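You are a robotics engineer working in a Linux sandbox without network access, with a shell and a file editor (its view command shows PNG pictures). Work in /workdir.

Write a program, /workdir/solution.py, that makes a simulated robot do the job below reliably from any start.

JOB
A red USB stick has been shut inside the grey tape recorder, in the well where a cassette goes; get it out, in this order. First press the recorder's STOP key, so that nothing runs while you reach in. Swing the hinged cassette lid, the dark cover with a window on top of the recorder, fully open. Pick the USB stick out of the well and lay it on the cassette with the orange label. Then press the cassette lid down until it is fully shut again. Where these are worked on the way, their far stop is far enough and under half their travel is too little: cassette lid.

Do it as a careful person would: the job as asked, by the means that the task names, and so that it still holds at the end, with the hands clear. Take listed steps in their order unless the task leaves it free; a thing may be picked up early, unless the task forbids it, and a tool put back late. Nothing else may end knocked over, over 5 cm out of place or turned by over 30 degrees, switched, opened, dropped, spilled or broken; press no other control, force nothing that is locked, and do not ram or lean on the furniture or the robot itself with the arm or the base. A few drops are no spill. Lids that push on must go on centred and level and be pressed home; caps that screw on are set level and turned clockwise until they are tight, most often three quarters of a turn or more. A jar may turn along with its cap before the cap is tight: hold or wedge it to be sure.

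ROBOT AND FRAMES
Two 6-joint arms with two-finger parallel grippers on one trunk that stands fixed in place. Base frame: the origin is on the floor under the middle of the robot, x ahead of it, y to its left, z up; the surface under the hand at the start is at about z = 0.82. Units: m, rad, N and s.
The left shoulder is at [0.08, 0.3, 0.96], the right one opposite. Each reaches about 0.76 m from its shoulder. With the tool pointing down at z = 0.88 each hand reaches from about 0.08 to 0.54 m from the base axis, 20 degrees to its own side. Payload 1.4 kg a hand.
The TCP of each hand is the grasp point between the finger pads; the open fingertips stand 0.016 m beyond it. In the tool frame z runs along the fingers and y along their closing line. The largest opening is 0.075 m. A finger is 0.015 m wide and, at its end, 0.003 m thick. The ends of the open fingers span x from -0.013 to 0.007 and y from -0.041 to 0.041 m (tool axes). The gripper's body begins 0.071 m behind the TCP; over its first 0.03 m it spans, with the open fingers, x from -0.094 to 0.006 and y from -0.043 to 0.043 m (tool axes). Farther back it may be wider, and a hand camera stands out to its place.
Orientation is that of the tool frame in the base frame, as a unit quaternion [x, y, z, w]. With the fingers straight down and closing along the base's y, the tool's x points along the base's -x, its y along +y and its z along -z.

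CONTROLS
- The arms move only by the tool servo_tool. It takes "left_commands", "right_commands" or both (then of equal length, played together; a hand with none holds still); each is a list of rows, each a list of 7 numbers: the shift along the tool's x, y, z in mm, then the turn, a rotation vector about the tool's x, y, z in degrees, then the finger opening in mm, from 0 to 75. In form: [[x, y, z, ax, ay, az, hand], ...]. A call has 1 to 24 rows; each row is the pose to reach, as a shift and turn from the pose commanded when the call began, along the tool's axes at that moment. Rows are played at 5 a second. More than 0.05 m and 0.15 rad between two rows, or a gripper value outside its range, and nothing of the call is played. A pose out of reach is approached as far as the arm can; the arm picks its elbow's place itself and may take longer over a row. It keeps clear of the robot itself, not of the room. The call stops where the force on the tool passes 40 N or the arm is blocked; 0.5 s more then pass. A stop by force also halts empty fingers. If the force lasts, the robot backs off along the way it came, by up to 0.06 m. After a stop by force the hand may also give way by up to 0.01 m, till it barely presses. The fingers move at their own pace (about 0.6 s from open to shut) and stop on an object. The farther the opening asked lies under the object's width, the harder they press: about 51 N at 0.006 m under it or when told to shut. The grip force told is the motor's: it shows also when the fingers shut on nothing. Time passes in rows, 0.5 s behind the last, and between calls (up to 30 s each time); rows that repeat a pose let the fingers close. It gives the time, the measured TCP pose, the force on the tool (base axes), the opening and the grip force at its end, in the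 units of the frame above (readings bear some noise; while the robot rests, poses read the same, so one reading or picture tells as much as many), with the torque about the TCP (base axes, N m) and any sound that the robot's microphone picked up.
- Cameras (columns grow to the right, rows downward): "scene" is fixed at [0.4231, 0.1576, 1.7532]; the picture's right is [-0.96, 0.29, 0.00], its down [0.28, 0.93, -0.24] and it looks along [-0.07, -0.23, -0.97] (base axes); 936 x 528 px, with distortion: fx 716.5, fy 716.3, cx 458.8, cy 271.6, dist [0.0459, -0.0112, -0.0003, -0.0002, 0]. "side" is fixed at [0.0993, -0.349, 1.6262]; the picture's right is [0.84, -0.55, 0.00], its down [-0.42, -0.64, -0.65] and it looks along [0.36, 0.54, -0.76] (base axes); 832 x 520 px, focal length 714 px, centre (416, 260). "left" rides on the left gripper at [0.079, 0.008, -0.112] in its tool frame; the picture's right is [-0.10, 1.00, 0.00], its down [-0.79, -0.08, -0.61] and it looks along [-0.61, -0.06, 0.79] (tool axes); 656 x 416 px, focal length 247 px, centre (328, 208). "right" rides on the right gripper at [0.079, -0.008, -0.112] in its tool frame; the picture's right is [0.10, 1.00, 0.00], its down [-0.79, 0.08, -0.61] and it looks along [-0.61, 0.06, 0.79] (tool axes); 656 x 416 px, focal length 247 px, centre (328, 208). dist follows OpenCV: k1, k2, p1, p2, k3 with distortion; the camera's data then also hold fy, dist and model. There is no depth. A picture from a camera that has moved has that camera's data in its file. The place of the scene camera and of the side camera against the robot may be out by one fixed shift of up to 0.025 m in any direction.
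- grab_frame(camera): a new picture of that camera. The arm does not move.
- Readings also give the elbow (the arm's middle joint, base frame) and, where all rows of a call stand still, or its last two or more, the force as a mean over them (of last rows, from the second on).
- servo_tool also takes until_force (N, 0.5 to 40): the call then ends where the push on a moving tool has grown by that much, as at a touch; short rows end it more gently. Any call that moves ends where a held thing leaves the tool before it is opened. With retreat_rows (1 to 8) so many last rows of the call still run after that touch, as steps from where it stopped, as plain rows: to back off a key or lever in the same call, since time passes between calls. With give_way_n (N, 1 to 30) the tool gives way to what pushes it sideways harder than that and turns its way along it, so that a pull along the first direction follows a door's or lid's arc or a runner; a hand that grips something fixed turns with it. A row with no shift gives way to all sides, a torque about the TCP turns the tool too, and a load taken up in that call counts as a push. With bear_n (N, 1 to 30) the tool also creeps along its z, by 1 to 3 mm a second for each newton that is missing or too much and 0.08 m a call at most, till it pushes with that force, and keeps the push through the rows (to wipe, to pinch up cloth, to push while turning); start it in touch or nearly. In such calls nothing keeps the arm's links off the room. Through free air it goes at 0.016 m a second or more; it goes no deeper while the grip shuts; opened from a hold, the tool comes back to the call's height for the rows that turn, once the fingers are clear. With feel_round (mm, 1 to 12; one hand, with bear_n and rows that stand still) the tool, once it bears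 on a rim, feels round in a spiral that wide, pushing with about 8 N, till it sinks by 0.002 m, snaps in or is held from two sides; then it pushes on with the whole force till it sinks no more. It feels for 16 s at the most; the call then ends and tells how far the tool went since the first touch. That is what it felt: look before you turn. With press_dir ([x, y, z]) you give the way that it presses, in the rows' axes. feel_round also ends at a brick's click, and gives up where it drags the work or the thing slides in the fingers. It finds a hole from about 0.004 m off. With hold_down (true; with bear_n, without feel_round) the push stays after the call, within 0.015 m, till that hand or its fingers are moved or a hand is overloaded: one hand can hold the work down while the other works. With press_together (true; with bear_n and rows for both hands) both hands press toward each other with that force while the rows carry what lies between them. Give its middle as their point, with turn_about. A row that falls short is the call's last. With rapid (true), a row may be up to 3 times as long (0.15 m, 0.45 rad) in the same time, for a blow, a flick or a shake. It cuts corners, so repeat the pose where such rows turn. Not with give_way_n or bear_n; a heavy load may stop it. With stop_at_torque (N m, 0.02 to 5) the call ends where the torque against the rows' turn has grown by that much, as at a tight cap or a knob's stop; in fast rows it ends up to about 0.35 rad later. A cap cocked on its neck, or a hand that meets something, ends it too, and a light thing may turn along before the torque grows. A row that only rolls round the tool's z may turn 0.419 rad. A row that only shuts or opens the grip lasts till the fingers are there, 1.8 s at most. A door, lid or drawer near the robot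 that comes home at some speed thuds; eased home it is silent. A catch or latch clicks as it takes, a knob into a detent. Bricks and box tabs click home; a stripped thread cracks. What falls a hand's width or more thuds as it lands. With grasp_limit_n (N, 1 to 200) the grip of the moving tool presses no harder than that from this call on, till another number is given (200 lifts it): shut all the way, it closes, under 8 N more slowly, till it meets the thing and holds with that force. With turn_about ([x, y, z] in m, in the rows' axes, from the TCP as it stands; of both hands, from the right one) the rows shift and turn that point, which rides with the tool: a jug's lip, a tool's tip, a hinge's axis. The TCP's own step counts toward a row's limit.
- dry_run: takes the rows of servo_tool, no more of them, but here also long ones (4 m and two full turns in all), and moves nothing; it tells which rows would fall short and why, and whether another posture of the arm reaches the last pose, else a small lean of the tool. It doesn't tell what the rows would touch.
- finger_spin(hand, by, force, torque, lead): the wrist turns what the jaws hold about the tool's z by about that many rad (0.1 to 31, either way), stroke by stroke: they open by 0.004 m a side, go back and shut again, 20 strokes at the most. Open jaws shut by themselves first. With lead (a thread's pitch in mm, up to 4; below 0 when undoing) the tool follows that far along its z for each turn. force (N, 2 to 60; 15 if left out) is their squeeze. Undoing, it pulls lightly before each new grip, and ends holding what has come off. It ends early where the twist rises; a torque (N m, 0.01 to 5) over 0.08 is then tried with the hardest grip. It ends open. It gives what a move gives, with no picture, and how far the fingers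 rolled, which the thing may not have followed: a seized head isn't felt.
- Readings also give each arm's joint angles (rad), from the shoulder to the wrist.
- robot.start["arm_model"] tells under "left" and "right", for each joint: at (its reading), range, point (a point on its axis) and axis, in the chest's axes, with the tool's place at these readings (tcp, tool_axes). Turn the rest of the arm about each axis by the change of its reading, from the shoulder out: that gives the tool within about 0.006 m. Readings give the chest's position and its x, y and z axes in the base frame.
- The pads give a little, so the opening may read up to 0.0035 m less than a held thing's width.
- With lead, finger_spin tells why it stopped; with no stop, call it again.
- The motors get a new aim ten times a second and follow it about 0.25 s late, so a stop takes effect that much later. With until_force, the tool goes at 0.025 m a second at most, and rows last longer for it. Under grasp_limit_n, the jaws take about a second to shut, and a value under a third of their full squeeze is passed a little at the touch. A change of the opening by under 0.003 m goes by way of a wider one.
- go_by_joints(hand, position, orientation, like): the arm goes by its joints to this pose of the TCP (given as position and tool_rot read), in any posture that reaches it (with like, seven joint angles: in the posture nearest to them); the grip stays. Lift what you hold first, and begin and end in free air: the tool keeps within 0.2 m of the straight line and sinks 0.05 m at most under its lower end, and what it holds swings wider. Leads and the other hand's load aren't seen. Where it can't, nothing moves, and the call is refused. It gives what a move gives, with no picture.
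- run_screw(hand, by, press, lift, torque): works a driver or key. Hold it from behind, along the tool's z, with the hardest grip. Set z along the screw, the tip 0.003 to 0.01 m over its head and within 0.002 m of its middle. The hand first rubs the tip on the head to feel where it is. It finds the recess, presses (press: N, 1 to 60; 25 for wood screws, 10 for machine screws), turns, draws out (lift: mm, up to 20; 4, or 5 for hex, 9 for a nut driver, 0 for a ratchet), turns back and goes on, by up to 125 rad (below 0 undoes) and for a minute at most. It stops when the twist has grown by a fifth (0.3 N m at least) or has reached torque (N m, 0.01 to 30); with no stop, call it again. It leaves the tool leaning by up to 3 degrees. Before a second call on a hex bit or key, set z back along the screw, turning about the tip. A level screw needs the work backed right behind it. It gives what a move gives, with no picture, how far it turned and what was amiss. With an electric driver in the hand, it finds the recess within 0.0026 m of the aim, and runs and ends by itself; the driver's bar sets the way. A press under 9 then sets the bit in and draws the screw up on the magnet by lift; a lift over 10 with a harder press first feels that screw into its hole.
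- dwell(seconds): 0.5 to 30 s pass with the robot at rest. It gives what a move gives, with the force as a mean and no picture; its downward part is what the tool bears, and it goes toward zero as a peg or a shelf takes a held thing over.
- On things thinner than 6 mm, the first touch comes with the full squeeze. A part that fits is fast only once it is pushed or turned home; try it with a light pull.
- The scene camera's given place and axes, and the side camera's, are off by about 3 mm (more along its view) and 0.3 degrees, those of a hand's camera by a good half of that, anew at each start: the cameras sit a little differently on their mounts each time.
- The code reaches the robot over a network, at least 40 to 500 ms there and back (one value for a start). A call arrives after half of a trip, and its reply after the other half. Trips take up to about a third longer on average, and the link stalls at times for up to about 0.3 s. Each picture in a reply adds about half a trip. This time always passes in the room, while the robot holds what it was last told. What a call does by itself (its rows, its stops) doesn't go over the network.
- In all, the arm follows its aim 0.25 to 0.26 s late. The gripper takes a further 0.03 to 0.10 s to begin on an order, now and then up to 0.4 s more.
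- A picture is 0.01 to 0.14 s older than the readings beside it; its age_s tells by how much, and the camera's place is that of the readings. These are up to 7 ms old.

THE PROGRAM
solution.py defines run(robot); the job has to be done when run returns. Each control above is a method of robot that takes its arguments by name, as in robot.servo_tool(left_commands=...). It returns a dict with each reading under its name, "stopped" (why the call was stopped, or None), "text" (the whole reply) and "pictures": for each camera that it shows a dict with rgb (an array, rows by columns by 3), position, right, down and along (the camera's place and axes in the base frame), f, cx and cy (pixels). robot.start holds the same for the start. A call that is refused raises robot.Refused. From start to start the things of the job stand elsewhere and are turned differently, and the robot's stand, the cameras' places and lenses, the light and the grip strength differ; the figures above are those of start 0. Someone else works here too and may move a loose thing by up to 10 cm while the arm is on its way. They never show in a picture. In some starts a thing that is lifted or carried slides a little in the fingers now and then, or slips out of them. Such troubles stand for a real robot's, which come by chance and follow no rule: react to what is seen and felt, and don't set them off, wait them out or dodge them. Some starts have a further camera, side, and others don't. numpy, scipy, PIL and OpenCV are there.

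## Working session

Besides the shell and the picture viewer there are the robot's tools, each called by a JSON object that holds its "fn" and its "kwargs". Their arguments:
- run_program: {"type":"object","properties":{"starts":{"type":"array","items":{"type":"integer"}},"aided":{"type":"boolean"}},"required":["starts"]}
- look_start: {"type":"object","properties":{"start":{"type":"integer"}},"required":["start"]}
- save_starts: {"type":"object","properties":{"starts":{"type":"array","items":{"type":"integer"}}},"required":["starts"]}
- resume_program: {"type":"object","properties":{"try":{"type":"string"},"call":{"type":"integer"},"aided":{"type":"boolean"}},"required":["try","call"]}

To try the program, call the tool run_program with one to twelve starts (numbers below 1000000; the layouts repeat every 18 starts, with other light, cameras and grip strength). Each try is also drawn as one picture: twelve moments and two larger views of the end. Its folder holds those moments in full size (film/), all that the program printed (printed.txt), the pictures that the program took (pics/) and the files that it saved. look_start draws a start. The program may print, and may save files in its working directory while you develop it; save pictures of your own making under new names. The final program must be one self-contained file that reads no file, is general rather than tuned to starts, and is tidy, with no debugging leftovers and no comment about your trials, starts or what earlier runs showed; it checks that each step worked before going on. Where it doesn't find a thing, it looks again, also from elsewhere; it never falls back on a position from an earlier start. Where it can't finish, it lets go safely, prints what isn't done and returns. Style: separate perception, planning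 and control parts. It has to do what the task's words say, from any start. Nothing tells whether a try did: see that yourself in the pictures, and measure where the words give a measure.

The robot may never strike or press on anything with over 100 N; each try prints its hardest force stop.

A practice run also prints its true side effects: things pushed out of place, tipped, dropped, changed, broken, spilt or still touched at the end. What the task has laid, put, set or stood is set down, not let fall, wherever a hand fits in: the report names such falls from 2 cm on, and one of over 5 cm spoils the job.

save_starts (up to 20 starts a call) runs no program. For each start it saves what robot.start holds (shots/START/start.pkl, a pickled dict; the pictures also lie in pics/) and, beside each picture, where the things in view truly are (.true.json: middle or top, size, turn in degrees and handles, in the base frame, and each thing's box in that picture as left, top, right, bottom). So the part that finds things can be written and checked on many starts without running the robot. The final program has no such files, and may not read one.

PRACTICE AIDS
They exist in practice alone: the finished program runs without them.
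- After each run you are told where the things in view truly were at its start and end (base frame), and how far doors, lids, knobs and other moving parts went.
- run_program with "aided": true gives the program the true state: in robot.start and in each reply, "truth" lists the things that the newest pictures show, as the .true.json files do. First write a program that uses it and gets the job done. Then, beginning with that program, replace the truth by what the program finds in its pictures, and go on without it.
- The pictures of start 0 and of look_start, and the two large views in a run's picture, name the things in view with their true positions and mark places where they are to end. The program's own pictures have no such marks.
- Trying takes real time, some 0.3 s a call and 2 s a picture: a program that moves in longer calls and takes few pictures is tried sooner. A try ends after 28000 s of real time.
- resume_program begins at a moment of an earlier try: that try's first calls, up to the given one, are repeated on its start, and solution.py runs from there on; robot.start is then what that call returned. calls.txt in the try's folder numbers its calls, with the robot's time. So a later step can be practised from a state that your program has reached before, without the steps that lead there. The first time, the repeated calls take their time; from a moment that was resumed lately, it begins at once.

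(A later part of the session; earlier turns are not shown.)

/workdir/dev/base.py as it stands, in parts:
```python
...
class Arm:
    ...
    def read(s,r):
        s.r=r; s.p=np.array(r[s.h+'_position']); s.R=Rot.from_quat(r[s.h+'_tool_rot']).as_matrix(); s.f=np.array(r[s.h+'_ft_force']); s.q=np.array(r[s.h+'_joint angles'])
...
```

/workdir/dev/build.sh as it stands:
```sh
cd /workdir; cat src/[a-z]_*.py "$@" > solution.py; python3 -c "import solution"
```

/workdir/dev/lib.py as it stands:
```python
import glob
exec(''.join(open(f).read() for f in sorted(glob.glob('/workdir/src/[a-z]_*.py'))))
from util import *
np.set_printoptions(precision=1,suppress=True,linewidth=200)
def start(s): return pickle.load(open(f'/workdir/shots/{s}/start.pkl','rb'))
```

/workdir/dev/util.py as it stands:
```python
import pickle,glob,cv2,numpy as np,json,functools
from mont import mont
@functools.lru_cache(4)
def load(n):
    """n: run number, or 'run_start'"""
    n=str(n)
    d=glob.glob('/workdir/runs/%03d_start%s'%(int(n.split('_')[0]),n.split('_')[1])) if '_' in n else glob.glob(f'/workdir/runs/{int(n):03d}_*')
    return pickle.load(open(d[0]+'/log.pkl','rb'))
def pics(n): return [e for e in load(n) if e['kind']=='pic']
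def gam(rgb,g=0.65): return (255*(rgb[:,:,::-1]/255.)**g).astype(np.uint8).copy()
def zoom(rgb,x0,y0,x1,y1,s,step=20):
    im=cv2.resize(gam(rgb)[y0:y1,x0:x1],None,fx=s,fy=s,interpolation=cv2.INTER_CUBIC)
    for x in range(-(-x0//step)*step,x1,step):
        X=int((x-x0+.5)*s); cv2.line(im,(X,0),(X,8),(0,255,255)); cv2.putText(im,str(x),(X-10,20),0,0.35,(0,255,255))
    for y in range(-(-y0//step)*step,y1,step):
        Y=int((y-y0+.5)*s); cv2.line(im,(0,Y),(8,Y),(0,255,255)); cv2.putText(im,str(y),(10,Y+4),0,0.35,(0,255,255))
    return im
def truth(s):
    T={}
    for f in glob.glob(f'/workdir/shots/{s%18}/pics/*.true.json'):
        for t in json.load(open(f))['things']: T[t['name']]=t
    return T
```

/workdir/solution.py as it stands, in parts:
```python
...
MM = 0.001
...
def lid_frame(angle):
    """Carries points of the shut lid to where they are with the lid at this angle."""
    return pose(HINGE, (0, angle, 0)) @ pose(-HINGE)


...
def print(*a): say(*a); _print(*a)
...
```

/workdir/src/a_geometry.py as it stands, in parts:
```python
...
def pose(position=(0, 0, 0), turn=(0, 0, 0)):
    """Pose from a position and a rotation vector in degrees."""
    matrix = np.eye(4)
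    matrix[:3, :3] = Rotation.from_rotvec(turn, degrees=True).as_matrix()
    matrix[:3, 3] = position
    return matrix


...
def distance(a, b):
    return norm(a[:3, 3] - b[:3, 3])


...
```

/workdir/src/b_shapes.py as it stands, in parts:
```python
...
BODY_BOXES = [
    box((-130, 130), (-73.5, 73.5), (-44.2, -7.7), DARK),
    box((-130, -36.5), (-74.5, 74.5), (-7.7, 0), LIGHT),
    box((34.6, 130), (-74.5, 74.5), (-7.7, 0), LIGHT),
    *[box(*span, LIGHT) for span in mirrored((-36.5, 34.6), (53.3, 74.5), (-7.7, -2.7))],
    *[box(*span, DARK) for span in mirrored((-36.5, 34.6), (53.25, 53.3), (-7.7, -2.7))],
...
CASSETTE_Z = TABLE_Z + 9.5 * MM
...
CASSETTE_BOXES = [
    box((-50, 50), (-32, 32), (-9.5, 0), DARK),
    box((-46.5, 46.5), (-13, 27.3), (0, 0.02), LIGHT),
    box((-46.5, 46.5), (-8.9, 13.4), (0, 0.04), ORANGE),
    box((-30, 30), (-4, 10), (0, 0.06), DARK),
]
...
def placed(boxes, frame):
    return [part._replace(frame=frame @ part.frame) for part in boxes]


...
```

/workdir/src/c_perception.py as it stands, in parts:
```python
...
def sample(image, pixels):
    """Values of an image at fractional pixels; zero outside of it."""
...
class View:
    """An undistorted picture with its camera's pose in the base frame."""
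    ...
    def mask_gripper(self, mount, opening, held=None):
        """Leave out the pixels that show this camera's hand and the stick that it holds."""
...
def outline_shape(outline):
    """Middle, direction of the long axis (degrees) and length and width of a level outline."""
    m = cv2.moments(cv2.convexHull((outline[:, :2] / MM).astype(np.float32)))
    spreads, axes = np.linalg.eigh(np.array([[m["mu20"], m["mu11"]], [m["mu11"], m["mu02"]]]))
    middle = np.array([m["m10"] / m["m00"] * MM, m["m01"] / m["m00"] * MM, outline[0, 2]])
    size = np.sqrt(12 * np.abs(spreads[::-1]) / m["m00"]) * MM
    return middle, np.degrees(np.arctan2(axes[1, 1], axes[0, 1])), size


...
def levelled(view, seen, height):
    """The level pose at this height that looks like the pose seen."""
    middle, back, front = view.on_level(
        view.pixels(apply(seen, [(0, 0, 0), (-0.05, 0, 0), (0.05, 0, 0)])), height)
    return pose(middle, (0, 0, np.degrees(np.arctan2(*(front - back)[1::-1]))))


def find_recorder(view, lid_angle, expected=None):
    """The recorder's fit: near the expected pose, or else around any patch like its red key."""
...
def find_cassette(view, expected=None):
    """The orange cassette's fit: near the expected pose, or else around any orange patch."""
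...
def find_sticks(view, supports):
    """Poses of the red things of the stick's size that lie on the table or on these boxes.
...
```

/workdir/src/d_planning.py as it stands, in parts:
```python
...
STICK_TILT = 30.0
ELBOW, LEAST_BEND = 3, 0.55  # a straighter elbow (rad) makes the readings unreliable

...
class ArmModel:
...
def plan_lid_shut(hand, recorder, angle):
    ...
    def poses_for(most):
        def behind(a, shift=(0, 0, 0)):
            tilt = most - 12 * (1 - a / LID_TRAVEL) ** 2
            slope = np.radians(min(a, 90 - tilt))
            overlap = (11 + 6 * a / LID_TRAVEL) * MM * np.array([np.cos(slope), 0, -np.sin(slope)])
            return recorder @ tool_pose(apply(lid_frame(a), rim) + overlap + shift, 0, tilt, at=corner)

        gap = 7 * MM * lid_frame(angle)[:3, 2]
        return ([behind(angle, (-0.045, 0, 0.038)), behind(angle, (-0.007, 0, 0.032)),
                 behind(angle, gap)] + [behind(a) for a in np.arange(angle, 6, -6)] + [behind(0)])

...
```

{"fn": "run_program", "kwargs": {"starts": [767,53,37], "aided": true}}

```text
start 767: the program ran to its end; ended at 120 s after 110 calls; force stops 0; side effects: none; picture: runs/013_start767/film.png
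truly, at the start (base frame, m): tape stop key middle [0.443, 0.163, 0.868], slid to -0.0 (shut 0.0, open 0.002); cassette lid middle [0.541, 0.18, 0.873], turned to -0.0 degrees (shut 0.0, open 105.0); usb stick middle [0.541, 0.185, 0.862], turned -89.0 degrees; orange cassette middle [0.38, 0.001, 0.825], turned 130.0 degrees; tape play key middle [0.443, 0.231, 0.868], slid to -0.0 (shut 0.0, open 0.002); tape rewind key middle [0.443, 0.197, 0.868], slid to -0.0 (shut 0.0, open 0.002); tape record key middle [0.443, 0.129, 0.868], slid to -0.0 (shut 0.0, open 0.002); tape volume knob middle [0.482, 0.128, 0.871], turned to 135.0 degrees (shut 0.0, open 270.0); tape recorder middle [0.55, 0.18, 0.849], turned -90.0 degrees; crumpled lyric sheet middle [0.59, 0.355, 0.841], turned -90.0 degrees; headphone plug middle [0.6, -0.368, 0.826], turned -90.0 degrees; green-tipped rechargeable cell middle [0.604, -0.242, 0.827], turned -82.0 degrees; green-tipped rechargeable cell middle [0.613, -0.282, 0.827], turned -102.0 degrees; guitar pick middle [0.678, -0.316, 0.821], turned -60.0 degrees; headphone cord middle [0.646, -0.473, 0.823]; red lead plug middle [0.608, 0.06, 0.826], turned -90.0 degrees
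truly, at the end (base frame, m): tape stop key middle [0.443, 0.163, 0.868], slid to -0.0 (shut 0.0, open 0.002); cassette lid middle [0.541, 0.18, 0.873], turned to -0.0 degrees (shut 0.0, open 105.0); usb stick middle [0.383, -0.001, 0.835], turned -44.0 degrees; orange cassette middle [0.38, 0.001, 0.825], turned 129.0 degrees; tape play key middle [0.443, 0.231, 0.868], slid to -0.0 (shut 0.0, open 0.002); tape rewind key middle [0.443, 0.197, 0.868], slid to -0.0 (shut 0.0, open 0.002); tape record key middle [0.443, 0.129, 0.868], slid to -0.0 (shut 0.0, open 0.002); tape volume knob middle [0.482, 0.128, 0.871], turned to 135.0 degrees (shut 0.0, open 270.0); tape recorder middle [0.55, 0.18, 0.849], turned -90.0 degrees; crumpled lyric sheet middle [0.59, 0.355, 0.841], turned -90.0 degrees; headphone plug middle [0.6, -0.368, 0.826], turned -90.0 degrees; green-tipped rechargeable cell middle [0.613, -0.282, 0.827], turned -102.0 degrees; green-tipped rechargeable cell middle [0.604, -0.242, 0.827], turned -82.0 degrees; headphone cord middle [0.646, -0.473, 0.823]; guitar pick middle [0.678, -0.316, 0.821], turned -60.0 degrees; red lead plug middle [0.608, 0.06, 0.826], turned -90.0 degrees
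truly, parts that move: tape stop key slides from 0 (shut) to 2 (open) mm: -0 at the start, -0 to 2 on the way, -0 at the end; cassette lid turns from 0 (shut) to 105 (open) degrees: -0 at the start, -0 to 105 on the way, -0 at the end; tape play key slides from 0 (shut) to 2 (open) mm: -0 at the start, -0 to -0 on the way, -0 at the end; tape rewind key slides from 0 (shut) to 2 (open) mm: -0 at the start, -0 to -0 on the way, -0 at the end; tape record key slides from 0 (shut) to 2 (open) mm: -0 at the start, -0 to -0 on the way, -0 at the end; tape volume knob turns from 0 (shut) to 270 (open) degrees: 135 at the start, 135 to 135 on the way, 135 at the end; tempo knob turns from 0 (shut) to 270 (open) degrees: 68 at the start, 68 to 68 on the way, 68 at the end
Done: find the things
Done: press STOP
Done: open the lid
Done: lay the stick on the cassette
Done: shut the lid
Done: see that the stick is still in place

start 53: the program ran to its end; ended at 199 s after 164 calls; force stops 0; side effects: none; picture: runs/013_start53/film.png
truly, at the start (base frame, m): tape stop key middle [0.443, 0.113, 0.868], slid to -0.0 (shut 0.0, open 0.002); cassette lid middle [0.541, 0.13, 0.873], turned to -0.0 degrees (shut 0.0, open 105.0); usb stick middle [0.541, 0.135, 0.862], turned -89.0 degrees; orange cassette middle [0.48, -0.206, 0.825], turned 54.0 degrees; tape play key middle [0.443, 0.181, 0.868], slid to -0.0 (shut 0.0, open 0.002); tape rewind key middle [0.443, 0.147, 0.868], slid to -0.0 (shut 0.0, open 0.002); crumpled lyric sheet middle [0.59, 0.305, 0.841], turned -90.0 degrees; green-tipped rechargeable cell middle [0.604, -0.292, 0.827], turned -82.0 degrees; green-tipped rechargeable cell middle [0.613, -0.332, 0.827], turned -102.0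 degrees; tape record key middle [0.443, 0.079, 0.868], slid to -0.0 (shut 0.0, open 0.002); tape recorder middle [0.55, 0.13, 0.849], turned -90.0 degrees; headphone plug middle [0.6, -0.418, 0.826], turned -90.0 degrees; tape volume knob middle [0.482, 0.078, 0.871], turned to 135.0 degrees (shut 0.0, open 270.0); guitar pick middle [0.678, -0.366, 0.821], turned -60.0 degrees; tempo knob middle [0.714, -0.266, 0.853], turned to 68.0 degrees (shut 0.0, open 270.0); metronome start key middle [0.71, -0.229, 0.847], slid to -0.0 (shut 0.0, open 0.002)
truly, at the end (base frame, m): tape stop key middle [0.443, 0.113, 0.868], slid to -0.0 (shut 0.0, open 0.002); cassette lid middle [0.541, 0.13, 0.873], turned to -0.0 degrees (shut 0.0, open 105.0); usb stick middle [0.477, -0.206, 0.835], turned 42.0 degrees; orange cassette middle [0.48, -0.206, 0.825], turned 54.0 degrees; tape play key middle [0.443, 0.181, 0.868], slid to -0.0 (shut 0.0, open 0.002); tape rewind key middle [0.443, 0.147, 0.868], slid to -0.0 (shut 0.0, open 0.002); tape record key middle [0.443, 0.079, 0.868], slid to -0.0 (shut 0.0, open 0.002); tape volume knob middle [0.482, 0.078, 0.871], turned to 135.0 degrees (shut 0.0, open 270.0); crumpled lyric sheet middle [0.59, 0.305, 0.841], turned -90.0 degrees; headphone plug middle [0.6, -0.418, 0.826], turned -90.0 degrees; tape recorder middle [0.55, 0.13, 0.849], turned -90.0 degrees; green-tipped rechargeable cell middle [0.613, -0.332, 0.827], turned -102.0 degrees; green-tipped rechargeable cell middle [0.604, -0.292, 0.827], turned -82.0 degrees; headphone cord middle [0.646, -0.523, 0.823]; guitar pick middle [0.678, -0.366, 0.821], turned -60.0 degrees; tempo knob middle [0.714, -0.266, 0.853], turned to 68.0 degrees (shut 0.0, open 270.0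)
truly, parts that move: tape stop key slides from 0 (shut) to 2 (open) mm: -0 at the start, -0 to 2 on the way, -0 at the end; cassette lid turns from 0 (shut) to 105 (open) degrees: -0 at the start, -0 to 105 on the way, -0 at the end; tape play key slides from 0 (shut) to 2 (open) mm: -0 at the start, -0 to -0 on the way, -0 at the end; tape rewind key slides from 0 (shut) to 2 (open) mm: -0 at the start, -0 to -0 on the way, -0 at the end; tape record key slides from 0 (shut) to 2 (open) mm: -0 at the start, -0 to -0 on the way, -0 at the end; tape volume knob turns from 0 (shut) to 270 (open) degrees: 135 at the start, 135 to 135 on the way, 135 at the end; tempo knob turns from 0 (shut) to 270 (open) degrees: 68 at the start, 68 to 68 on the way, 68 at the end; metronome start key slides from 0 (shut) to 2 (open) mm: -0 at the start, -0 to -0 on the way, -0 at the end
Done: find the things
Done: press STOP
Done: open the lid
Done: lay the stick on the cassette
Done: shut the lid
Done: see that the stick is still in place

start 37: the program ran to its end; ended at 133 s after 114 calls; force stops 0; side effects: none; picture: runs/013_start37/film.png
truly, at the start (base frame, m): tape stop key middle [0.393, 0.063, 0.868], slid to -0.0 (shut 0.0, open 0.002); cassette lid middle [0.491, 0.08, 0.873], turned to -0.0 degrees (shut 0.0, open 105.0); usb stick middle [0.491, 0.085, 0.862], turned -89.0 degrees; orange cassette middle [0.3, -0.158, 0.825], turned -112.0 degrees; crumpled lyric sheet middle [0.54, 0.255, 0.841], turned -90.0 degrees; tape play key middle [0.393, 0.131, 0.868], slid to -0.0 (shut 0.0, open 0.002); green-tipped rechargeable cell middle [0.554, -0.342, 0.827], turned -82.0 degrees; green-tipped rechargeable cell middle [0.563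, -0.382, 0.827], turned -102.0 degrees; tape rewind key middle [0.393, 0.097, 0.868], slid to -0.0 (shut 0.0, open 0.002); headphone plug middle [0.55, -0.468, 0.826], turned -90.0 degrees; tape recorder middle [0.5, 0.08, 0.849], turned -90.0 degrees; yellow lead plug middle [0.568, -0.12, 0.826], turned -90.0 degrees; metronome start key middle [0.66, -0.279, 0.847], slid to -0.0 (shut 0.0, open 0.002); guitar pick middle [0.628, -0.416, 0.821], turned -60.0 degrees; tempo knob middle [0.664, -0.316, 0.853], turned to 68.0 degrees (shut 0.0, open 270.0); tape record key middle [0.393, 0.029, 0.868], slid to -0.0 (shut 0.0, open 0.002)
truly, at the end (base frame, m): tape stop key middle [0.393, 0.063, 0.868], slid to -0.0 (shut 0.0, open 0.002); cassette lid middle [0.491, 0.08, 0.873], turned to -0.0 degrees (shut 0.0, open 105.0); usb stick middle [0.296, -0.163, 0.835], turned -107.0 degrees; orange cassette middle [0.299, -0.158, 0.825], turned -112.0 degrees; tape play key middle [0.393, 0.131, 0.868], slid to -0.0 (shut 0.0, open 0.002); tape rewind key middle [0.393, 0.097, 0.868], slid to -0.0 (shut 0.0, open 0.002); crumpled lyric sheet middle [0.54, 0.255, 0.841], turned -90.0 degrees; headphone plug middle [0.55, -0.468, 0.826], turned -90.0 degrees; green-tipped rechargeable cell middle [0.554, -0.342, 0.827], turned -82.0 degrees; green-tipped rechargeable cell middle [0.563, -0.382, 0.827], turned -102.0 degrees; tape record key middle [0.393, 0.029, 0.868], slid to -0.0 (shut 0.0, open 0.002); tape volume knob middle [0.432, 0.028, 0.871], turned to 135.0 degrees (shut 0.0, open 270.0); tape recorder middle [0.5, 0.08, 0.849], turned -90.0 degrees; guitar pick middle [0.628, -0.416, 0.821], turned -60.0 degrees; headphone cord middle [0.596, -0.573,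 0.823]; tempo knob middle [0.664, -0.316, 0.853], turned to 68.0 degrees (shut 0.0, open 270.0)
truly, parts that move: tape stop key slides from 0 (shut) to 2 (open) mm: -0 at the start, -0 to 2 on the way, -0 at the end; cassette lid turns from 0 (shut) to 105 (open) degrees: -0 at the start, -0 to 105 on the way, -0 at the end; tape play key slides from 0 (shut) to 2 (open) mm: -0 at the start, -0 to -0 on the way, -0 at the end; tape rewind key slides from 0 (shut) to 2 (open) mm: -0 at the start, -0 to -0 on the way, -0 at the end; metronome start key slides from 0 (shut) to 2 (open) mm: -0 at the start, -0 to -0 on the way, -0 at the end; tempo knob turns from 0 (shut) to 270 (open) degrees: 68 at the start, 68 to 68 on the way, 68 at the end; tape record key slides from 0 (shut) to 2 (open) mm: -0 at the start, -0 to -0 on the way, -0 at the end; tape volume knob turns from 0 (shut) to 270 (open) degrees: 135 at the start, 135 to 135 on the way, 135 at the end
Done: find the things
Done: press STOP
Done: open the lid
Done: lay the stick on the cassette
Done: shut the lid
Done: see that the stick is still in place
```

```bash
cd /workdir && python3 - <<'E'
def sub(p,*pairs):
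    s=open(p).read()
    for a,b in pairs:
        assert s.count(a)==1,(p,a); s=s.replace(a,b)
    open(p,'w').write(s)
sub('src/c_perception.py',
('''    middle = np.array([m["m10"] / m["m00"] * MM, m["m01"] / m["m00"] * MM, outline[0, 2]])
    size = np.sqrt(12 * np.abs(spreads[::-1]) / m["m00"]) * MM
''','''    area = max(m["m00"], 1e-9)
    middle = np.array([m["m10"] / area * MM, m["m01"] / area * MM, outline[0, 2]])
    size = np.sqrt(12 * np.maximum(spreads[::-1], 1e-12) / area) * MM
'''))
sub('src/d_planning.py',
('ELBOW, LEAST_BEND = 3, 0.55  # a straighter elbow (rad) makes the readings unreliable','ELBOW, LEAST_BEND = 3, 0.55  # the elbow\'s joint, and its margin from full stretch in rad'),
('''        gap = 7 * MM * lid_frame(angle)[:3, 2]
''','''        stand_off = 7 * MM * lid_frame(angle)[:3, 2]
'''),
('''                 behind(angle, gap)] + [behind(a) for a in np.arange(angle, 6, -6)] + [behind(0)])''',
'''                 behind(angle, stand_off)] + [behind(a) for a in (*np.arange(angle, 6, -6), 0)])'''))
E
bash dev/build.sh; awk 'length>100{print FILENAME":"FNR": "$0}' src/*.py; python3 - <<'E'
import ast,collections,re
s=open('/workdir/solution.py').read(); t=ast.parse(s)
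names=set()
for n in ast.walk(t):
    if isinstance(n,(ast.FunctionDef,ast.ClassDef)): names.add(n.name)
    if isinstance(n,ast.Name) and isinstance(n.ctx,ast.Store): names.add(n.id)
    if isinstance(n,ast.Attribute) and isinstance(n.ctx,ast.Store): names.add(n.attr)
print('unused',[n for n in names if len(re.findall(r'\b%s\b'%n,s))<2])
E
```

```text
src/c_perception.py:376:                 matches.append(match_stick(view, pixels, height, yaw, np.sign(back - front) * pitch))
src/d_planning.py:112:         path = [tool for leg in zip([start] + route, route) for tool in steps_between(*leg, 12 * MM)]
src/d_planning.py:130:     return least_tilted(hand, lambda tilt: [recorder @ tool_pose((-0.075, 0, 0.085), 0, tilt)], 25)[0]
src/d_planning.py:172:             return recorder @ tool_pose(apply(lid_frame(a), rim) + overlap + shift, 0, tilt, at=corner)
src/d_planning.py:205:     """The pose that takes the stick across its width, leaning aside as little as can be; or None."""
src/e_control.py:95:             if self.held is not None and (self.opening < 4 * MM or "left the tool" in reply["text"]):
src/f_job.py:27:         return [part for boxes, frame in things if frame is not None for part in placed(boxes, frame)]
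src/f_job.py:88:             as_it_stood = self.recorder is not None and abs(yaw_of(inv(self.recorder) @ fit.pose)) < 8
src/f_job.py:200:     """Push the half-open lid on, a finger on either side of its tab; tells if it got to its stop."""
unused ['run']
```

```bash
cd /workdir/dev && cat > t36.py <<'E'
from lib import *
import warnings,random,time,traceback; warnings.simplefilter('error')
random.seed(1); t0=time.time(); n=0; wrong=0
ds=sorted(glob.glob('/workdir/runs/01[0-3]_*/log.pkl')); random.shuffle(ds)
for d in ds:
    P=[e for e in pickle.load(open(d,'rb')) if e['kind']=='pic']; T=truth(int(d.split('/')[-2].split('start')[1]))
    for e in random.sample(P,9):
        v=View(e['c'])
        if e['cam'] in('left','right'):
            if 'mount' not in e: continue
            v.pose=e['pose']@e['mount']; v.mask_gripper(e['mount'],e['opening'])
        j=lambda:pose((random.uniform(-.08,.08),random.uniform(-.08,.08),0),(0,0,random.uniform(-25,25)))
        R=pose((*T['tape recorder']['centre'][:2],.865)); c=T['orange cassette']; C=pose((*c['centre'][:2],CASSETTE_Z),(0,0,c['yaw']))
        try:
            fr=find_recorder(v,e['truth'].get('cassette lid',{}).get('now',105),R@j()); fc=find_cassette(v,C@j())
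            find_sticks(v,placed(BODY_BOXES,R@j())+placed(CASSETTE_BOXES[:1],C@j())); n+=1
            for nm,f,M in(('rec',fr,R),('cas',fc,C)):
                if f and distance(levelled(v,f.pose,M[2,3]),M)>.03: print('wrong',d.split('/')[-2],e['cam'],nm,round(distance(levelled(v,f.pose,M[2,3]),M),3),round(f.share,2),f.count,'range',round(distance(v.pose,M),2))
        except Exception: traceback.print_exc(limit=-2)
    if time.time()-t0>450: break
print(n,'pictures')
E
OMP_NUM_THREADS=1 python3 t36.py 2>&1 | tail -20
```

```text
ResourceWarning: unclosed file <_io.TextIOWrapper name='/workdir/shots/6/pics/000_side.true.json' mode='r' encoding='UTF-8'>
Exception ignored in: <_io.FileIO name='/workdir/shots/6/pics/000_scene.true.json' mode='rb' closefd=True>
Traceback (most recent call last):
  File "/workdir/dev/util.py", line 21, in truth
    for t in json.load(open(f))['things']: T[t['name']]=t
ResourceWarning: unclosed file <_io.TextIOWrapper name='/workdir/shots/6/pics/000_scene.true.json' mode='r' encoding='UTF-8'>
Exception ignored in: <_io.FileIO name='/workdir/shots/6/pics/000_right.true.json' mode='rb' closefd=True>
Traceback (most recent call last):
  File "/workdir/dev/util.py", line 21, in truth
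    for t in json.load(open(f))['things']: T[t['name']]=t
ResourceWarning: unclosed file <_io.TextIOWrapper name='/workdir/shots/6/pics/000_right.true.json' mode='r' encoding='UTF-8'>
Exception ignored in: <_io.FileIO name='/workdir/shots/6/pics/000_left.true.json' mode='rb' closefd=True>
Traceback (most recent call last):
  File "/workdir/dev/util.py", line 21, in truth
    for t in json.load(open(f))['things']: T[t['name']]=t
ResourceWarning: unclosed file <_io.TextIOWrapper name='/workdir/shots/6/pics/000_left.true.json' mode='r' encoding='UTF-8'>
wrong 012_start658 scene rec 0.049 0.52 326 range 0.99
wrong 011_start218 right rec 0.043 0.51 147 range 0.46
wrong 013_start53 left rec 0.031 0.6 171 range 0.28
179 pictures
```

```bash
cd /workdir && wc -l src/*.py solution.py && cat dev/build.sh && awk 'length>100 {print FILENAME":"FNR": "$0}' src/*.py
```

```text
    65 src/a_geometry.py
    93 src/b_shapes.py
   391 src/c_perception.py
   275 src/d_planning.py
   149 src/e_control.py
   376 src/f_job.py
  1349 solution.py
  2698 total
cd /workdir; cat src/[a-z]_*.py "$@" > solution.py; python3 -c "import solution"
src/c_perception.py:376:                 matches.append(match_stick(view, pixels, height, yaw, np.sign(back - front) * pitch))
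src/d_planning.py:112:         path = [tool for leg in zip([start] + route, route) for tool in steps_between(*leg, 12 * MM)]
src/d_planning.py:130:     return least_tilted(hand, lambda tilt: [recorder @ tool_pose((-0.075, 0, 0.085), 0, tilt)], 25)[0]
src/d_planning.py:172:             return recorder @ tool_pose(apply(lid_frame(a), rim) + overlap + shift, 0, tilt, at=corner)
src/d_planning.py:205:     """The pose that takes the stick across its width, leaning aside as little as can be; or None."""
src/e_control.py:95:             if self.held is not None and (self.opening < 4 * MM or "left the tool" in reply["text"]):
src/f_job.py:27:         return [part for boxes, frame in things if frame is not None for part in placed(boxes, frame)]
src/f_job.py:88:             as_it_stood = self.recorder is not None and abs(yaw_of(inv(self.recorder) @ fit.pose)) < 8
src/f_job.py:200:     """Push the half-open lid on, a finger on either side of its tab; tells if it got to its stop."""
```

```bash
cd /workdir && cat src/a_geometry.py src/b_shapes.py
```

```text
"""Get the USB stick out of the tape recorder and lay it on the orange cassette.

The parts, in order: geometry, shapes of the things, perception, planning, control, the job.
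Lengths are in metres and poses are 4 x 4 matrices, unless a comment says otherwise.
"""
import contextlib
import itertools
from collections import namedtuple

import cv2
import numpy as np
from scipy.optimize import least_squares
from scipy.spatial.transform import Rotation

# ======================================================================================
# Geometry
# ======================================================================================

MM = 0.001
UP = np.array([0.0, 0.0, 1.0])
inv = np.linalg.inv
norm = np.linalg.norm


def pose(position=(0, 0, 0), turn=(0, 0, 0)):
    """Pose from a position and a rotation vector in degrees."""
    matrix = np.eye(4)
    matrix[:3, :3] = Rotation.from_rotvec(turn, degrees=True).as_matrix()
    matrix[:3, 3] = position
    return matrix


def turn_of(matrix):
    """Rotation vector of a pose, in degrees."""
    return Rotation.from_matrix(matrix[:3, :3]).as_rotvec(degrees=True)


def yaw_of(matrix):
    return np.degrees(np.arctan2(matrix[1, 0], matrix[0, 0]))


def apply(matrix, points):
    return np.asarray(points, float) @ matrix[:3, :3].T + matrix[:3, 3]


def shifted(matrix, shift):
    return pose(shift) @ matrix


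def distance(a, b):
    return norm(a[:3, 3] - b[:3, 3])


def between(a, b, share):
    """The pose that lies this share of the way from a to b."""
    change = inv(a) @ b
    return a @ pose(change[:3, 3] * share, turn_of(change) * share)


def steps_between(a, b, step, turn_step=7.0):
    """Evenly spaced poses that lead from a (left out) to b."""
    count = int(np.ceil(max(1, distance(a, b) / step, norm(turn_of(inv(a) @ b)) / turn_step)))
    return [between(a, b, k / count) for k in range(1, count + 1)]


# ======================================================================================
# Shapes of the things
# ======================================================================================

Box = namedtuple("Box", "low high tone frame")
DARK, BACKGROUND, ORANGE, LIGHT = 0.0, 0.5, 0.6, 1.0
TABLE_Z = 0.82

# The recorder's frame lies in the middle of its top, with x from the keys to the speaker.
RECORDER_Z = TABLE_Z + 45 * MM
RECORD_KEY = np.array([-107, -51, 6]) * MM
STOP_KEY = np.array([-107, -17, 6]) * MM
HINGE = np.array([33, 0, 11]) * MM
LID_TRAVEL = 105.0

# Outline of a finger as its hand's camera sees it: tool x, outward from its pad, tool z.
FINGER_OUTLINE = np.array([(-37.5, 0, -30.4), (-8, 0, 13.7), (4, 0, 15.9), (6.5, 1.9, 15.1),
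                           (7.8, 6.3, -13.9), (12.4, 17.5, -54)]) * MM
FINGER_ROOT = np.array([(11, 23, -66), (-60, 23, -70), (-60, 0, -60)]) * MM
FINGER_PARTS = (FINGER_OUTLINE[:5], np.vstack([FINGER_OUTLINE[[0, 4, 5]], FINGER_ROOT]))
FINGERTIP = np.array([4, 0, 16]) * MM


def box(x, y, z, tone, frame=np.eye(4)):
    """A box from its spans in millimetres."""
    low, high = np.array([x, y, z], float).T * MM
    return Box(low, high, tone, frame)


def lid_frame(angle):
    """Carries points of the shut lid to where they are with the lid at this angle."""
    return pose(HINGE, (0, angle, 0)) @ pose(-HINGE)


def mirrored(x, y, z):
    """These spans and their mirror image in y."""
    return [(x, y, z), (x, (-y[1], -y[0]), z)]


def lid_boxes(angle):
    spans = [((-54.3, -42.6), (-17.7, 17.7), (6.9, 11.5)),  # tab
             ((-42.6, -39.6), (-59.6, 59.6), (0, 5.8)),
             ((-42.6, -15.2), (-59.6, 59.6), (5.8, 8.7)),
             ((22.2, 31), (-59.6, 59.6), (5.8, 8.7)),
             *mirrored((-15.2, 22.2), (40, 59.6), (5.8, 8.7)),
             *mirrored((-33, 31), (56.6, 59.4), (-0.9, 5.8))]
    return [box(*span, DARK, lid_frame(angle)) for span in spans]


BODY_BOXES = [
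    box((-130, 130), (-73.5, 73.5), (-44.2, -7.7), DARK),
    box((-130, -36.5), (-74.5, 74.5), (-7.7, 0), LIGHT),
    box((34.6, 130), (-74.5, 74.5), (-7.7, 0), LIGHT),
    *[box(*span, LIGHT) for span in mirrored((-36.5, 34.6), (53.3, 74.5), (-7.7, -2.7))],
    *[box(*span, DARK) for span in mirrored((-36.5, 34.6), (53.25, 53.3), (-7.7, -2.7))],
    *[box(*span, DARK) for span in mirrored((27, 38), (61.7, 69), (-2.7, 11.8))],  # hinges
    *[box((-118, -97), (y - 14.2, y + 14.2), (0, 5.9), DARK) for y in (-51, -17, 17, 51)],  # keys
    box((-74.8, -62.2), (-9.8, 49.8), (0, 1.2), DARK),  # display
]
FITTINGS = [box((-78, -58), (-62, -42), (0, 13), DARK),  # volume knob
            *[box(*span, LIGHT) for span in mirrored((-1, 5), (18, 24), (-7.7, 0))]]  # spindles

# The cassette's frame lies in the middle of its top, with x along its length.
CASSETTE_Z = TABLE_Z + 9.5 * MM
BAND_CENTRE = np.array([0, 2.2, 0]) * MM
CASSETTE_BOXES = [
    box((-50, 50), (-32, 32), (-9.5, 0), DARK),
    box((-46.5, 46.5), (-13, 27.3), (0, 0.02), LIGHT),
    box((-46.5, 46.5), (-8.9, 13.4), (0, 0.04), ORANGE),
    box((-30, 30), (-4, 10), (0, 0.06), DARK),
]
GLARE = box((-49, 49), (-31, 31), (0, 0.01), LIGHT)  # its glossy shell, mirroring a lamp

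# The stick's frame lies under the middle of its red body, with x along its length.
STICK_BODY = box((-22, 22), (-8.5, 8.5), (0.5, 8.5), DARK)
STICK_HULL = box((-36, 36), (-9, 9), (0, 9), DARK)  # with the plug at either end
STICK_END = 29 * MM


def corners_of(part):
    shares = np.mgrid[:2, :2, :2].reshape(3, -1).T
    return apply(part.frame, part.low + shares * (part.high - part.low))


def placed(boxes, frame):
    return [part._replace(frame=frame @ part.frame) for part in boxes]


def on_finger(points, opening, side):
    """Points of a finger in the tool frame; side is -1 or 1."""
    return points * (1, side, 1) + (0, side * opening / 2, 0)
```

```bash
cd /workdir && cat src/c_perception.py
```

```text
# ======================================================================================
# Perception
# ======================================================================================

Fit = namedtuple("Fit", "pose share count")


def sample(image, pixels):
    """Values of an image at fractional pixels; zero outside of it."""
    shape = pixels.shape[:-1] + image.shape[2:]
    if not pixels.size:
        return np.zeros(shape, image.dtype)
    grid = np.ascontiguousarray(pixels, np.float32).reshape(-1, pixels.shape[-2], 2)
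    return cv2.remap(image, grid, None, cv2.INTER_LINEAR).reshape(shape)


class View:
    """An undistorted picture with its camera's pose in the base frame."""

    def __init__(self, picture, hand=None):
        self.hand = hand
        axes = np.c_[picture["right"], picture["down"], picture["along"]]
        self.pose = pose(picture["position"], turn_of(axes))
        self.focal = np.array([picture["f"], picture.get("fy", picture["f"])])
        self.centre = np.array([picture["cx"], picture["cy"]]) - 0.5
        self.rgb = np.ascontiguousarray(picture["rgb"])
        if picture.get("dist") is not None:
            lens = np.vstack([np.c_[np.diag(self.focal), self.centre], (0, 0, 1)])
            self.rgb = cv2.undistort(self.rgb, lens, np.array(picture["dist"], float))
        self.colour = cv2.GaussianBlur(self.rgb.astype(np.float32), (0, 0), 0.7)
        self.grey = self.colour[:, :, 1:].mean(2)
        self.free = np.ones(self.grey.shape, np.float32)
        self._blurs = {1: self.grey}

    def blurred(self, width):
        if width not in self._blurs:
            self._blurs[width] = cv2.GaussianBlur(self.grey, (0, 0), 0.6 * width)
        return self._blurs[width]

    def project(self, points):
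        """Pixels of points that are given in the camera's frame."""
        return points[..., :2] / np.maximum(points[..., 2:], 1e-3) * self.focal + self.centre

    def rays(self, pixels):
        flat = (np.asarray(pixels, float) - self.centre) / self.focal
        return np.concatenate([flat, np.ones_like(flat[..., :1])], -1)

    def pixels(self, points):
        """Pixels of points that are given in the base frame."""
        return self.project(apply(inv(self.pose), points))

    def on_level(self, pixels, height):
        """Where the rays through these pixels meet a level plane."""
        rays = self.rays(pixels) @ self.pose[:3, :3].T
        eye = self.pose[:3, 3]
        return eye + rays * (height - eye[2]) / np.minimum(rays[..., 2:], -1e-3)

    def edge_pixels(self, placing, points, directions):
        """Pixels and unit normals of edges of a thing whose pose in the camera is placing."""
        pixels = self.project(apply(placing, points))
        along = self.project(apply(placing, points + 1e-4 * directions)) - pixels
        return pixels, along[:, ::-1] * (-1, 1) / (norm(along, axis=1, keepdims=True) + 1e-12)

    def mask_gripper(self, mount, opening, held=None):
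        """Leave out the pixels that show this camera's hand and the stick that it holds."""
        body = np.array([(x, y, z) for x, z in ((8, -60), (-90, -60), (8, -110))
                         for y in (-60, 60)]) * MM
        fingers = [on_finger(part, opening, side) for side in (-1, 1) for part in FINGER_PARTS]
        stick = [] if held is None else [apply(held, corners_of(STICK_HULL))]
        for part in [body] + fingers + stick:
            corners = np.round(self.project(apply(inv(mount), part))).astype(np.int32)
            cv2.fillConvexPoly(self.free, cv2.convexHull(corners), 0)
        self.free = cv2.erode(self.free, np.ones((5, 5), np.uint8))


def calibrate_mount(views, mount, opening):
    """Refine a hand camera's pose in the tool frame from the outline of the open fingers."""
    logs = [np.log(cv2.GaussianBlur(view.colour, (0, 0), 0.7) + 8) for view in views]

    def strength(pixels, normals):
        total = 0
        for log in logs:
            step = sample(log, pixels + normals) - sample(log, pixels - normals)
            light = step.mean(-1, keepdims=True)
            total += np.sqrt(np.abs(light[..., 0]) + 2 * norm(step - light, axis=-1))
        return total

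    def placing(change):
        return inv(mount) @ pose(change[:3] * MM, change[3:])

    def misfit(change, targets, normals):
        pixels = views[0].project(apply(placing(change), points))
        return np.r_[((pixels - targets) * normals).sum(1), change / (6, 6, 6, 0.5, 0.5, 0.5)]

    points, directions = [], []
    for side in (-1, 1):
        corners = on_finger(FINGER_OUTLINE, opening, side)
        for a, b, count in zip(corners, corners[1:], (30, 5, 3, 20, 20)):
            points += [a + (b - a) * (k + 0.5) / count for k in range(count)]
            directions += [b - a] * count
    points, directions = np.array(points), np.array(directions)

    change = np.zeros(6)
    for reach in (None, 3, 2, 1.5):
        targets, normals = views[0].edge_pixels(placing(change), points, directions)
        if reach is None:
            shifts = np.mgrid[-13:14, -13:14].reshape(2, -1).T
            for finger in np.split(np.arange(len(points)), 2):
                score = strength(targets[finger] + shifts[:, None], normals[finger]).mean(1)
                targets[finger] += shifts[score.argmax()]
        else:
            offsets = np.linspace(-reach, reach, 31)
            score = strength(targets + offsets[:, None, None] * normals, normals)
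            targets += offsets[score.argmax(0), None] * normals
        change = least_squares(misfit, change, loss="cauchy" if reach else "linear", f_scale=0.6,
                               args=(targets, normals)).x
    return inv(placing(change))


def cast(boxes, origin, rays):
    """Depth and tone of the first box that each ray meets."""
    depth = np.full(len(rays), np.inf)
    tone = np.full(len(rays), BACKGROUND)
    for part in boxes:
        start, way = apply(inv(part.frame), origin), (rays @ part.frame[:3, :3]).T + 1e-12
        a, b = (part.low - start)[:, None] / way, (part.high - start)[:, None] / way
        near, far = np.minimum(a, b).max(0), np.maximum(a, b).min(0)
        hit = (near < far) & (near > 0) & (near < depth)
        depth[hit], tone[hit] = near[hit], part.tone
    return depth, tone


def box_edges(boxes, step=3 * MM):
    """Points along all edges of the boxes, and the edges' directions."""
    points, directions = [], []
    for part in boxes:
        size = part.high - part.low
        for axis in range(3):
            count = int(size[axis] / step)
            shares = [np.roll(((k + 0.5) / count, u, v), axis)
                      for u in (0, 1) for v in (0, 1) for k in range(count)]
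            points.append(apply(part.frame, part.low + np.reshape(shares, (-1, 3)) * size))
            directions.append(np.tile(part.frame[:3, axis], (len(shares), 1)))
    return np.vstack(points), np.vstack(directions)


def visible_edges(view, boxes, placing, edges):
    """The edge points that part two tones in this view: points, pixels, normals to the light."""
    pixels, normals = view.edge_pixels(placing, *edges)
    depth = apply(placing, edges[0])[:, 2]
    inside = (depth > 0.03) & (sample(view.free, pixels) > 0.99)
    points, pixels, normals, depth = (a[inside] for a in (edges[0], pixels, normals, depth))
    across = pixels + np.array([-2, -0.1, 0.1, 2])[:, None, None] * normals
    rays = view.rays(across).reshape(-1, 3) @ placing[:3, :3]
    met, tone = (a.reshape(4, -1) for a in cast(boxes, inv(placing)[:3, 3], rays))
    keep = ((met[1:3].min(0) > depth - 2 * MM) & (tone[0] == tone[1]) & (tone[2] == tone[3])
            & (tone[1] != tone[2]))
    normals = normals * np.sign(tone[2] - tone[1])[:, None]
    return points[keep], pixels[keep], normals[keep]


def seek_edges(view, pixels, normals, reach):
    """Offsets along the normals to the nearest clear dark-to-light step, and where one is.

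    The wider the reach, the more the picture is blurred, so that lettering doesn't mislead.
    """
    stride = max(1, reach // 4)
    steps = np.arange(-(reach // stride) - 2, reach // stride + 3)
    lines = pixels[:, None] + stride * steps[:, None] * normals[:, None]
    sideways = stride * (normals[:, ::-1] * (-1, 1))[:, None]
    profile = sum(sample(view.blurred(stride), lines + k * sideways) for k in (-1, 0, 1)) / 3
    free = sample(view.free, lines) > 0.99
    slope = profile[:, 2:] - profile[:, :-2]
    contrast = (slope / (profile[:, 2:] + profile[:, :-2] + 10))[:, 1:-1]
    peak = ((slope[:, 1:-1] >= slope[:, 2:]) & (slope[:, 1:-1] > slope[:, :-2])
            & (contrast > 0.04) & free[:, 4:] & free[:, :-4])
    score = peak * np.minimum(contrast, 0.4) * np.exp(-0.5 * (steps[2:-2] / steps[-3]) ** 2)
    rows, best = np.arange(len(pixels)), score.argmax(1)
    a, b, c = (slope[rows, best + k] for k in range(3))
    fraction = np.clip(0.5 * (a - c) / np.minimum(a - 2 * b + c, -1e-6), -0.5, 0.5)
    return stride * (steps[best + 2] + fraction), score[rows, best] > 0


def fit_boxes(view, boxes, guess, slack, hiding=()):
    """Move a thing's pose from a guess, off by up to slack, till its edges lie on the picture's.

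    The boxes in hiding only cover the others.
    """
    edges = box_edges(boxes)
    first = placing = inv(view.pose) @ guess
    prior = np.repeat([1 / slack, 1 / 4.0], 3)
    widest = np.clip(view.focal[0] * slack / norm(placing[:3, 3]), 4, 40)
    for reach in np.geomspace(widest, 2.01, 5 + int(widest / 7)).astype(int):
        points, pixels, normals = visible_edges(view, [*boxes, *hiding], placing, edges)
        if len(points) < 20:
            return Fit(guess, 0.0, 0)
        offsets, found = seek_edges(view, pixels, normals, reach)
        targets = pixels + offsets[:, None] * normals
        pivot = pose(apply(placing, points.mean(0)))
        for tolerance in np.array([0.5, 0.5, 0.25, 0.25, 0.25]) * reach:
            seen = apply(placing, points)
            misfit = ((targets - view.project(seen)) * normals).sum(1)
            weight = found / (1 + (misfit / tolerance) ** 2) / reach
            slope = normals * view.focal / seen[:, 2:]
            slope = np.c_[slope, -(slope * seen[:, :2]).sum(1) / seen[:, 2]]
            slope = np.c_[slope, np.radians(np.cross(seen - pivot[:3, 3], slope))]
            back = inv(pivot) @ first @ inv(placing) @ pivot
            change = np.linalg.lstsq(
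                np.r_[slope * weight[:, None], np.diag(prior)],
                np.r_[misfit * weight, prior * np.r_[back[:3, 3], turn_of(back)]], rcond=None)[0]
            placing = pivot @ pose(change[:3], change[3:]) @ inv(pivot) @ placing
    good = found & (np.abs(misfit) < 1)
    return Fit(view.pose @ placing, good.mean(), int(good.sum()))


def colour_masks(view):
    """Masks of the red and of the orange pixels."""
    red, green, blue = np.moveaxis(np.log(view.colour + 4), -1, 0)
    warm, yellow = red - green, green - blue
    usable = (view.free > 0) & (view.colour[:, :, 0] > 35)
    return (usable & (warm > 0.55) & (yellow < 0.55 * warm),
            usable & (warm > 0.3) & (yellow > 0.9 * warm) & (warm + yellow > 1.05))


def blobs(view, mask, height, areas, gap=5):
    """Outlines of the mask's patches, laid on a level plane, whose area lies within areas."""
    closed = cv2.morphologyEx(mask.astype(np.uint8), cv2.MORPH_CLOSE, np.ones((gap, gap), np.uint8))
    for contour in cv2.findContours(closed, cv2.RETR_EXTERNAL, cv2.CHAIN_APPROX_SIMPLE)[0]:
        outline = view.on_level(cv2.convexHull(contour)[:, 0], height)
        if areas[0] < cv2.contourArea(outline[:, :2].astype(np.float32)) < areas[1]:
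            yield outline


def outline_shape(outline):
    """Middle, direction of the long axis (degrees) and length and width of a level outline."""
    m = cv2.moments(cv2.convexHull((outline[:, :2] / MM).astype(np.float32)))
    spreads, axes = np.linalg.eigh(np.array([[m["mu20"], m["mu11"]], [m["mu11"], m["mu02"]]]))
    area = max(m["m00"], 1e-9)
    middle = np.array([m["m10"] / area * MM, m["m01"] / area * MM, outline[0, 2]])
    size = np.sqrt(12 * np.maximum(spreads[::-1], 1e-12) / area) * MM
    return middle, np.degrees(np.arctan2(axes[1, 1], axes[0, 1])), size


def best_guesses(view, boxes, guesses, count):
    """Those guesses of a thing's pose where the picture is most like the tones of its top."""
    half = np.max([part.high for part in boxes], 0) * 1.1
    grid = np.mgrid[-1:1:56j, -1:1:34j, 0:1].reshape(3, -1).T * half
    depth, tones = cast(boxes, 10 * UP, grid / 10 - UP)
    grid[:, 2] = np.where(np.isfinite(depth), 10 - depth, 0)
    light = np.log(view.grey + 4)

    def likeness(guess):
        pixels = view.pixels(apply(guess, grid))
        shown = sample(view.free, pixels) > 0.99
        if shown.mean() < 0.25:
            return -1.0
        a, b = (x[shown] - x[shown].mean() for x in (sample(light, pixels), tones))
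        return a @ b / (norm(a) * norm(b) + 1e-9) * shown.mean() ** 0.25

    return sorted(guesses, key=likeness, reverse=True)[:count]


def best_fit(fits, least_share, least_count):
    """The best of these fits, or None; takes no more of them once one is beyond doubt."""
    fair = []
    for fit in fits:
        if fit.share >= least_share and fit.count >= least_count:
            fair.append(fit)
        if fit.share > 0.68 and fit.count > 2 * least_count:
            break
    return max(fair, key=lambda fit: fit.share * fit.count, default=None)


def levelled(view, seen, height):
    """The level pose at this height that looks like the pose seen."""
    middle, back, front = view.on_level(
        view.pixels(apply(seen, [(0, 0, 0), (-0.05, 0, 0), (0.05, 0, 0)])), height)
    return pose(middle, (0, 0, np.degrees(np.arctan2(*(front - back)[1::-1]))))


def find_recorder(view, lid_angle, expected=None):
    """The recorder's fit: near the expected pose, or else around any patch like its red key."""
    lid = lid_boxes(lid_angle)

    def guesses():
        if expected is not None:
            yield expected, 8 * MM
            for aside in (0, -13 * MM, 13 * MM):
                yield expected @ pose((0, aside, 0)), 25 * MM
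        keys = blobs(view, colour_masks(view)[0], RECORDER_Z + RECORD_KEY[2], (1.5e-4, 16e-4))
        around_keys = [pose(outline_shape(key)[0], (0, 0, yaw)) @ pose(-RECORD_KEY)
                       for key in keys for yaw in range(0, 360, 3)]
        yield from itertools.product(best_guesses(view, BODY_BOXES + lid, around_keys, 3),
                                     (12 * MM, 25 * MM))

    return best_fit((fit_boxes(view, BODY_BOXES, *guess, lid) for guess in guesses()), 0.5, 80)


def find_cassette(view, expected=None):
    """The orange cassette's fit: near the expected pose, or else around any orange patch."""
    orange = colour_masks(view)[1].astype(np.float32)
    band = np.array([(x, y, 0) for x in range(-44, 45, 4) for y in (-6.5, -2, 2.5, 7, 11.5)
                     if abs(x) > 30 or abs(y - 2.5) > 8]) * MM

    def guesses(boxes):
        if expected is not None:
            yield from itertools.product([expected], (6 * MM, 16 * MM))
        patches = blobs(view, orange, CASSETTE_Z, (1e-4, 40e-4))
        around_patches = [pose(middle, (0, 0, yaw)) @ pose((along, 0, 0) - BAND_CENTRE)
                          for middle, _, _ in map(outline_shape, patches)
                          for yaw in range(0, 360, 6) for along in np.linspace(-38, 38, 9) * MM]
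        yield from itertools.product(best_guesses(view, boxes, around_patches, 4),
                                     (6 * MM, 12 * MM))

    def is_orange(fit):
        pixels = view.pixels(apply(fit.pose, band))
        return sample(orange, pixels).sum() > 0.2 * sample(view.free, pixels).sum()

    fits = (fit_boxes(view, boxes, *guess)
            for boxes in (CASSETTE_BOXES, CASSETTE_BOXES + [GLARE]) for guess in guesses(boxes))
    return best_fit(filter(is_orange, fits), 0.45, 80)


def measure_lid(view, recorder):
    """The lid's angle in degrees, or None where its edges aren't seen."""
    placing = inv(view.pose) @ recorder

    def support(angle, reach):
        lid = lid_boxes(angle)
        _, pixels, normals = visible_edges(view, BODY_BOXES + lid, placing, box_edges(lid, 4 * MM))
        offsets, found = seek_edges(view, pixels, normals, 2 * reach)
        return (found / (1 + (offsets / reach) ** 2)).sum() / (len(pixels) + 20)

    rough = max(np.arange(0, LID_TRAVEL + 1, 2.5), key=lambda angle: support(angle, 2))
    angles = np.unique(np.clip(rough + np.arange(-3, 3.1, 0.5), 0, LID_TRAVEL))
    shares = [support(angle, 1) for angle in angles]
    return float(angles[np.argmax(shares)]) if max(shares) > 0.25 else None


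def floor_along(origin, ray, supports):
    """The height at which a ray meets these boxes or the table."""
    met = cast(supports, origin, ray[None] / norm(ray))[0][0]
    return max(TABLE_Z, origin[2] + min(met, 10) * ray[2] / norm(ray))


def match_stick(view, pixels, height, yaw, pitch):
    """How much an outline's size differs from the stick's (1 is too much), and the stick's pose."""
    level = height + STICK_BODY.high[2] / 2
    middle, seen_yaw, size = outline_shape(view.on_level(pixels, level))
    position = np.r_[middle[:2], height]
    for _ in range(8):
        stick = pose(position, (0, 0, yaw)) @ pose(turn=(0, pitch, 0))
        drawn = view.pixels(apply(stick, corners_of(STICK_BODY)))
        drawn_middle, drawn_yaw, drawn_size = outline_shape(view.on_level(drawn, level))
        position += middle - drawn_middle
        yaw += 0.7 * ((seen_yaw - drawn_yaw + 90) % 180 - 90)
    return np.max(np.abs(size / drawn_size - 1) / (0.22, 0.3)) + abs(pitch) / 60, stick


def find_sticks(view, supports):
    """Poses of the red things of the stick's size that lie on the table or on these boxes.

    Where the ground under a thing's ends is not level, it may lean.
    """
    eye, half = view.pose[:3, 3], STICK_BODY.high[2] / 2
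    sticks = []
    for patch in blobs(view, colour_masks(view)[0], TABLE_Z, (2e-4, 80e-4)):
        pixels, (middle, yaw, _) = view.pixels(patch), outline_shape(patch)
        floor = floor_along(eye - half * UP, middle - eye, supports)
        matches = [match_stick(view, pixels, floor, yaw, 0)]
        back, front = (floor_along(apply(matches[0][1], (end, 0, 0.1)), -UP, supports)
                       for end in (-STICK_END, STICK_END))
        if abs(back - front) > 3 * MM:
            for pitch in (10, 17, 25, 35):
                height = min(back, front) + STICK_END * np.sin(np.radians(pitch))
                matches.append(match_stick(view, pixels, height, yaw, np.sign(back - front) * pitch))
        misfit, stick = min(matches, key=lambda match: match[0])
        if misfit < 1:
            sticks.append(stick)
    return sticks


def clutter(view, point):
    """How far the table around a point is from looking plain."""
    around = np.mgrid[-50:51:2, -50:51:2, 0:1].squeeze().T * MM
    pixels = view.pixels(point + around)
    patch = np.log(sample(view.colour, pixels) + 8)
    detail = norm(patch - cv2.GaussianBlur(patch, (0, 0), 4), axis=2)
    return np.percentile(detail, 99) + 10 * (1 - sample(view.free, pixels).mean())
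```

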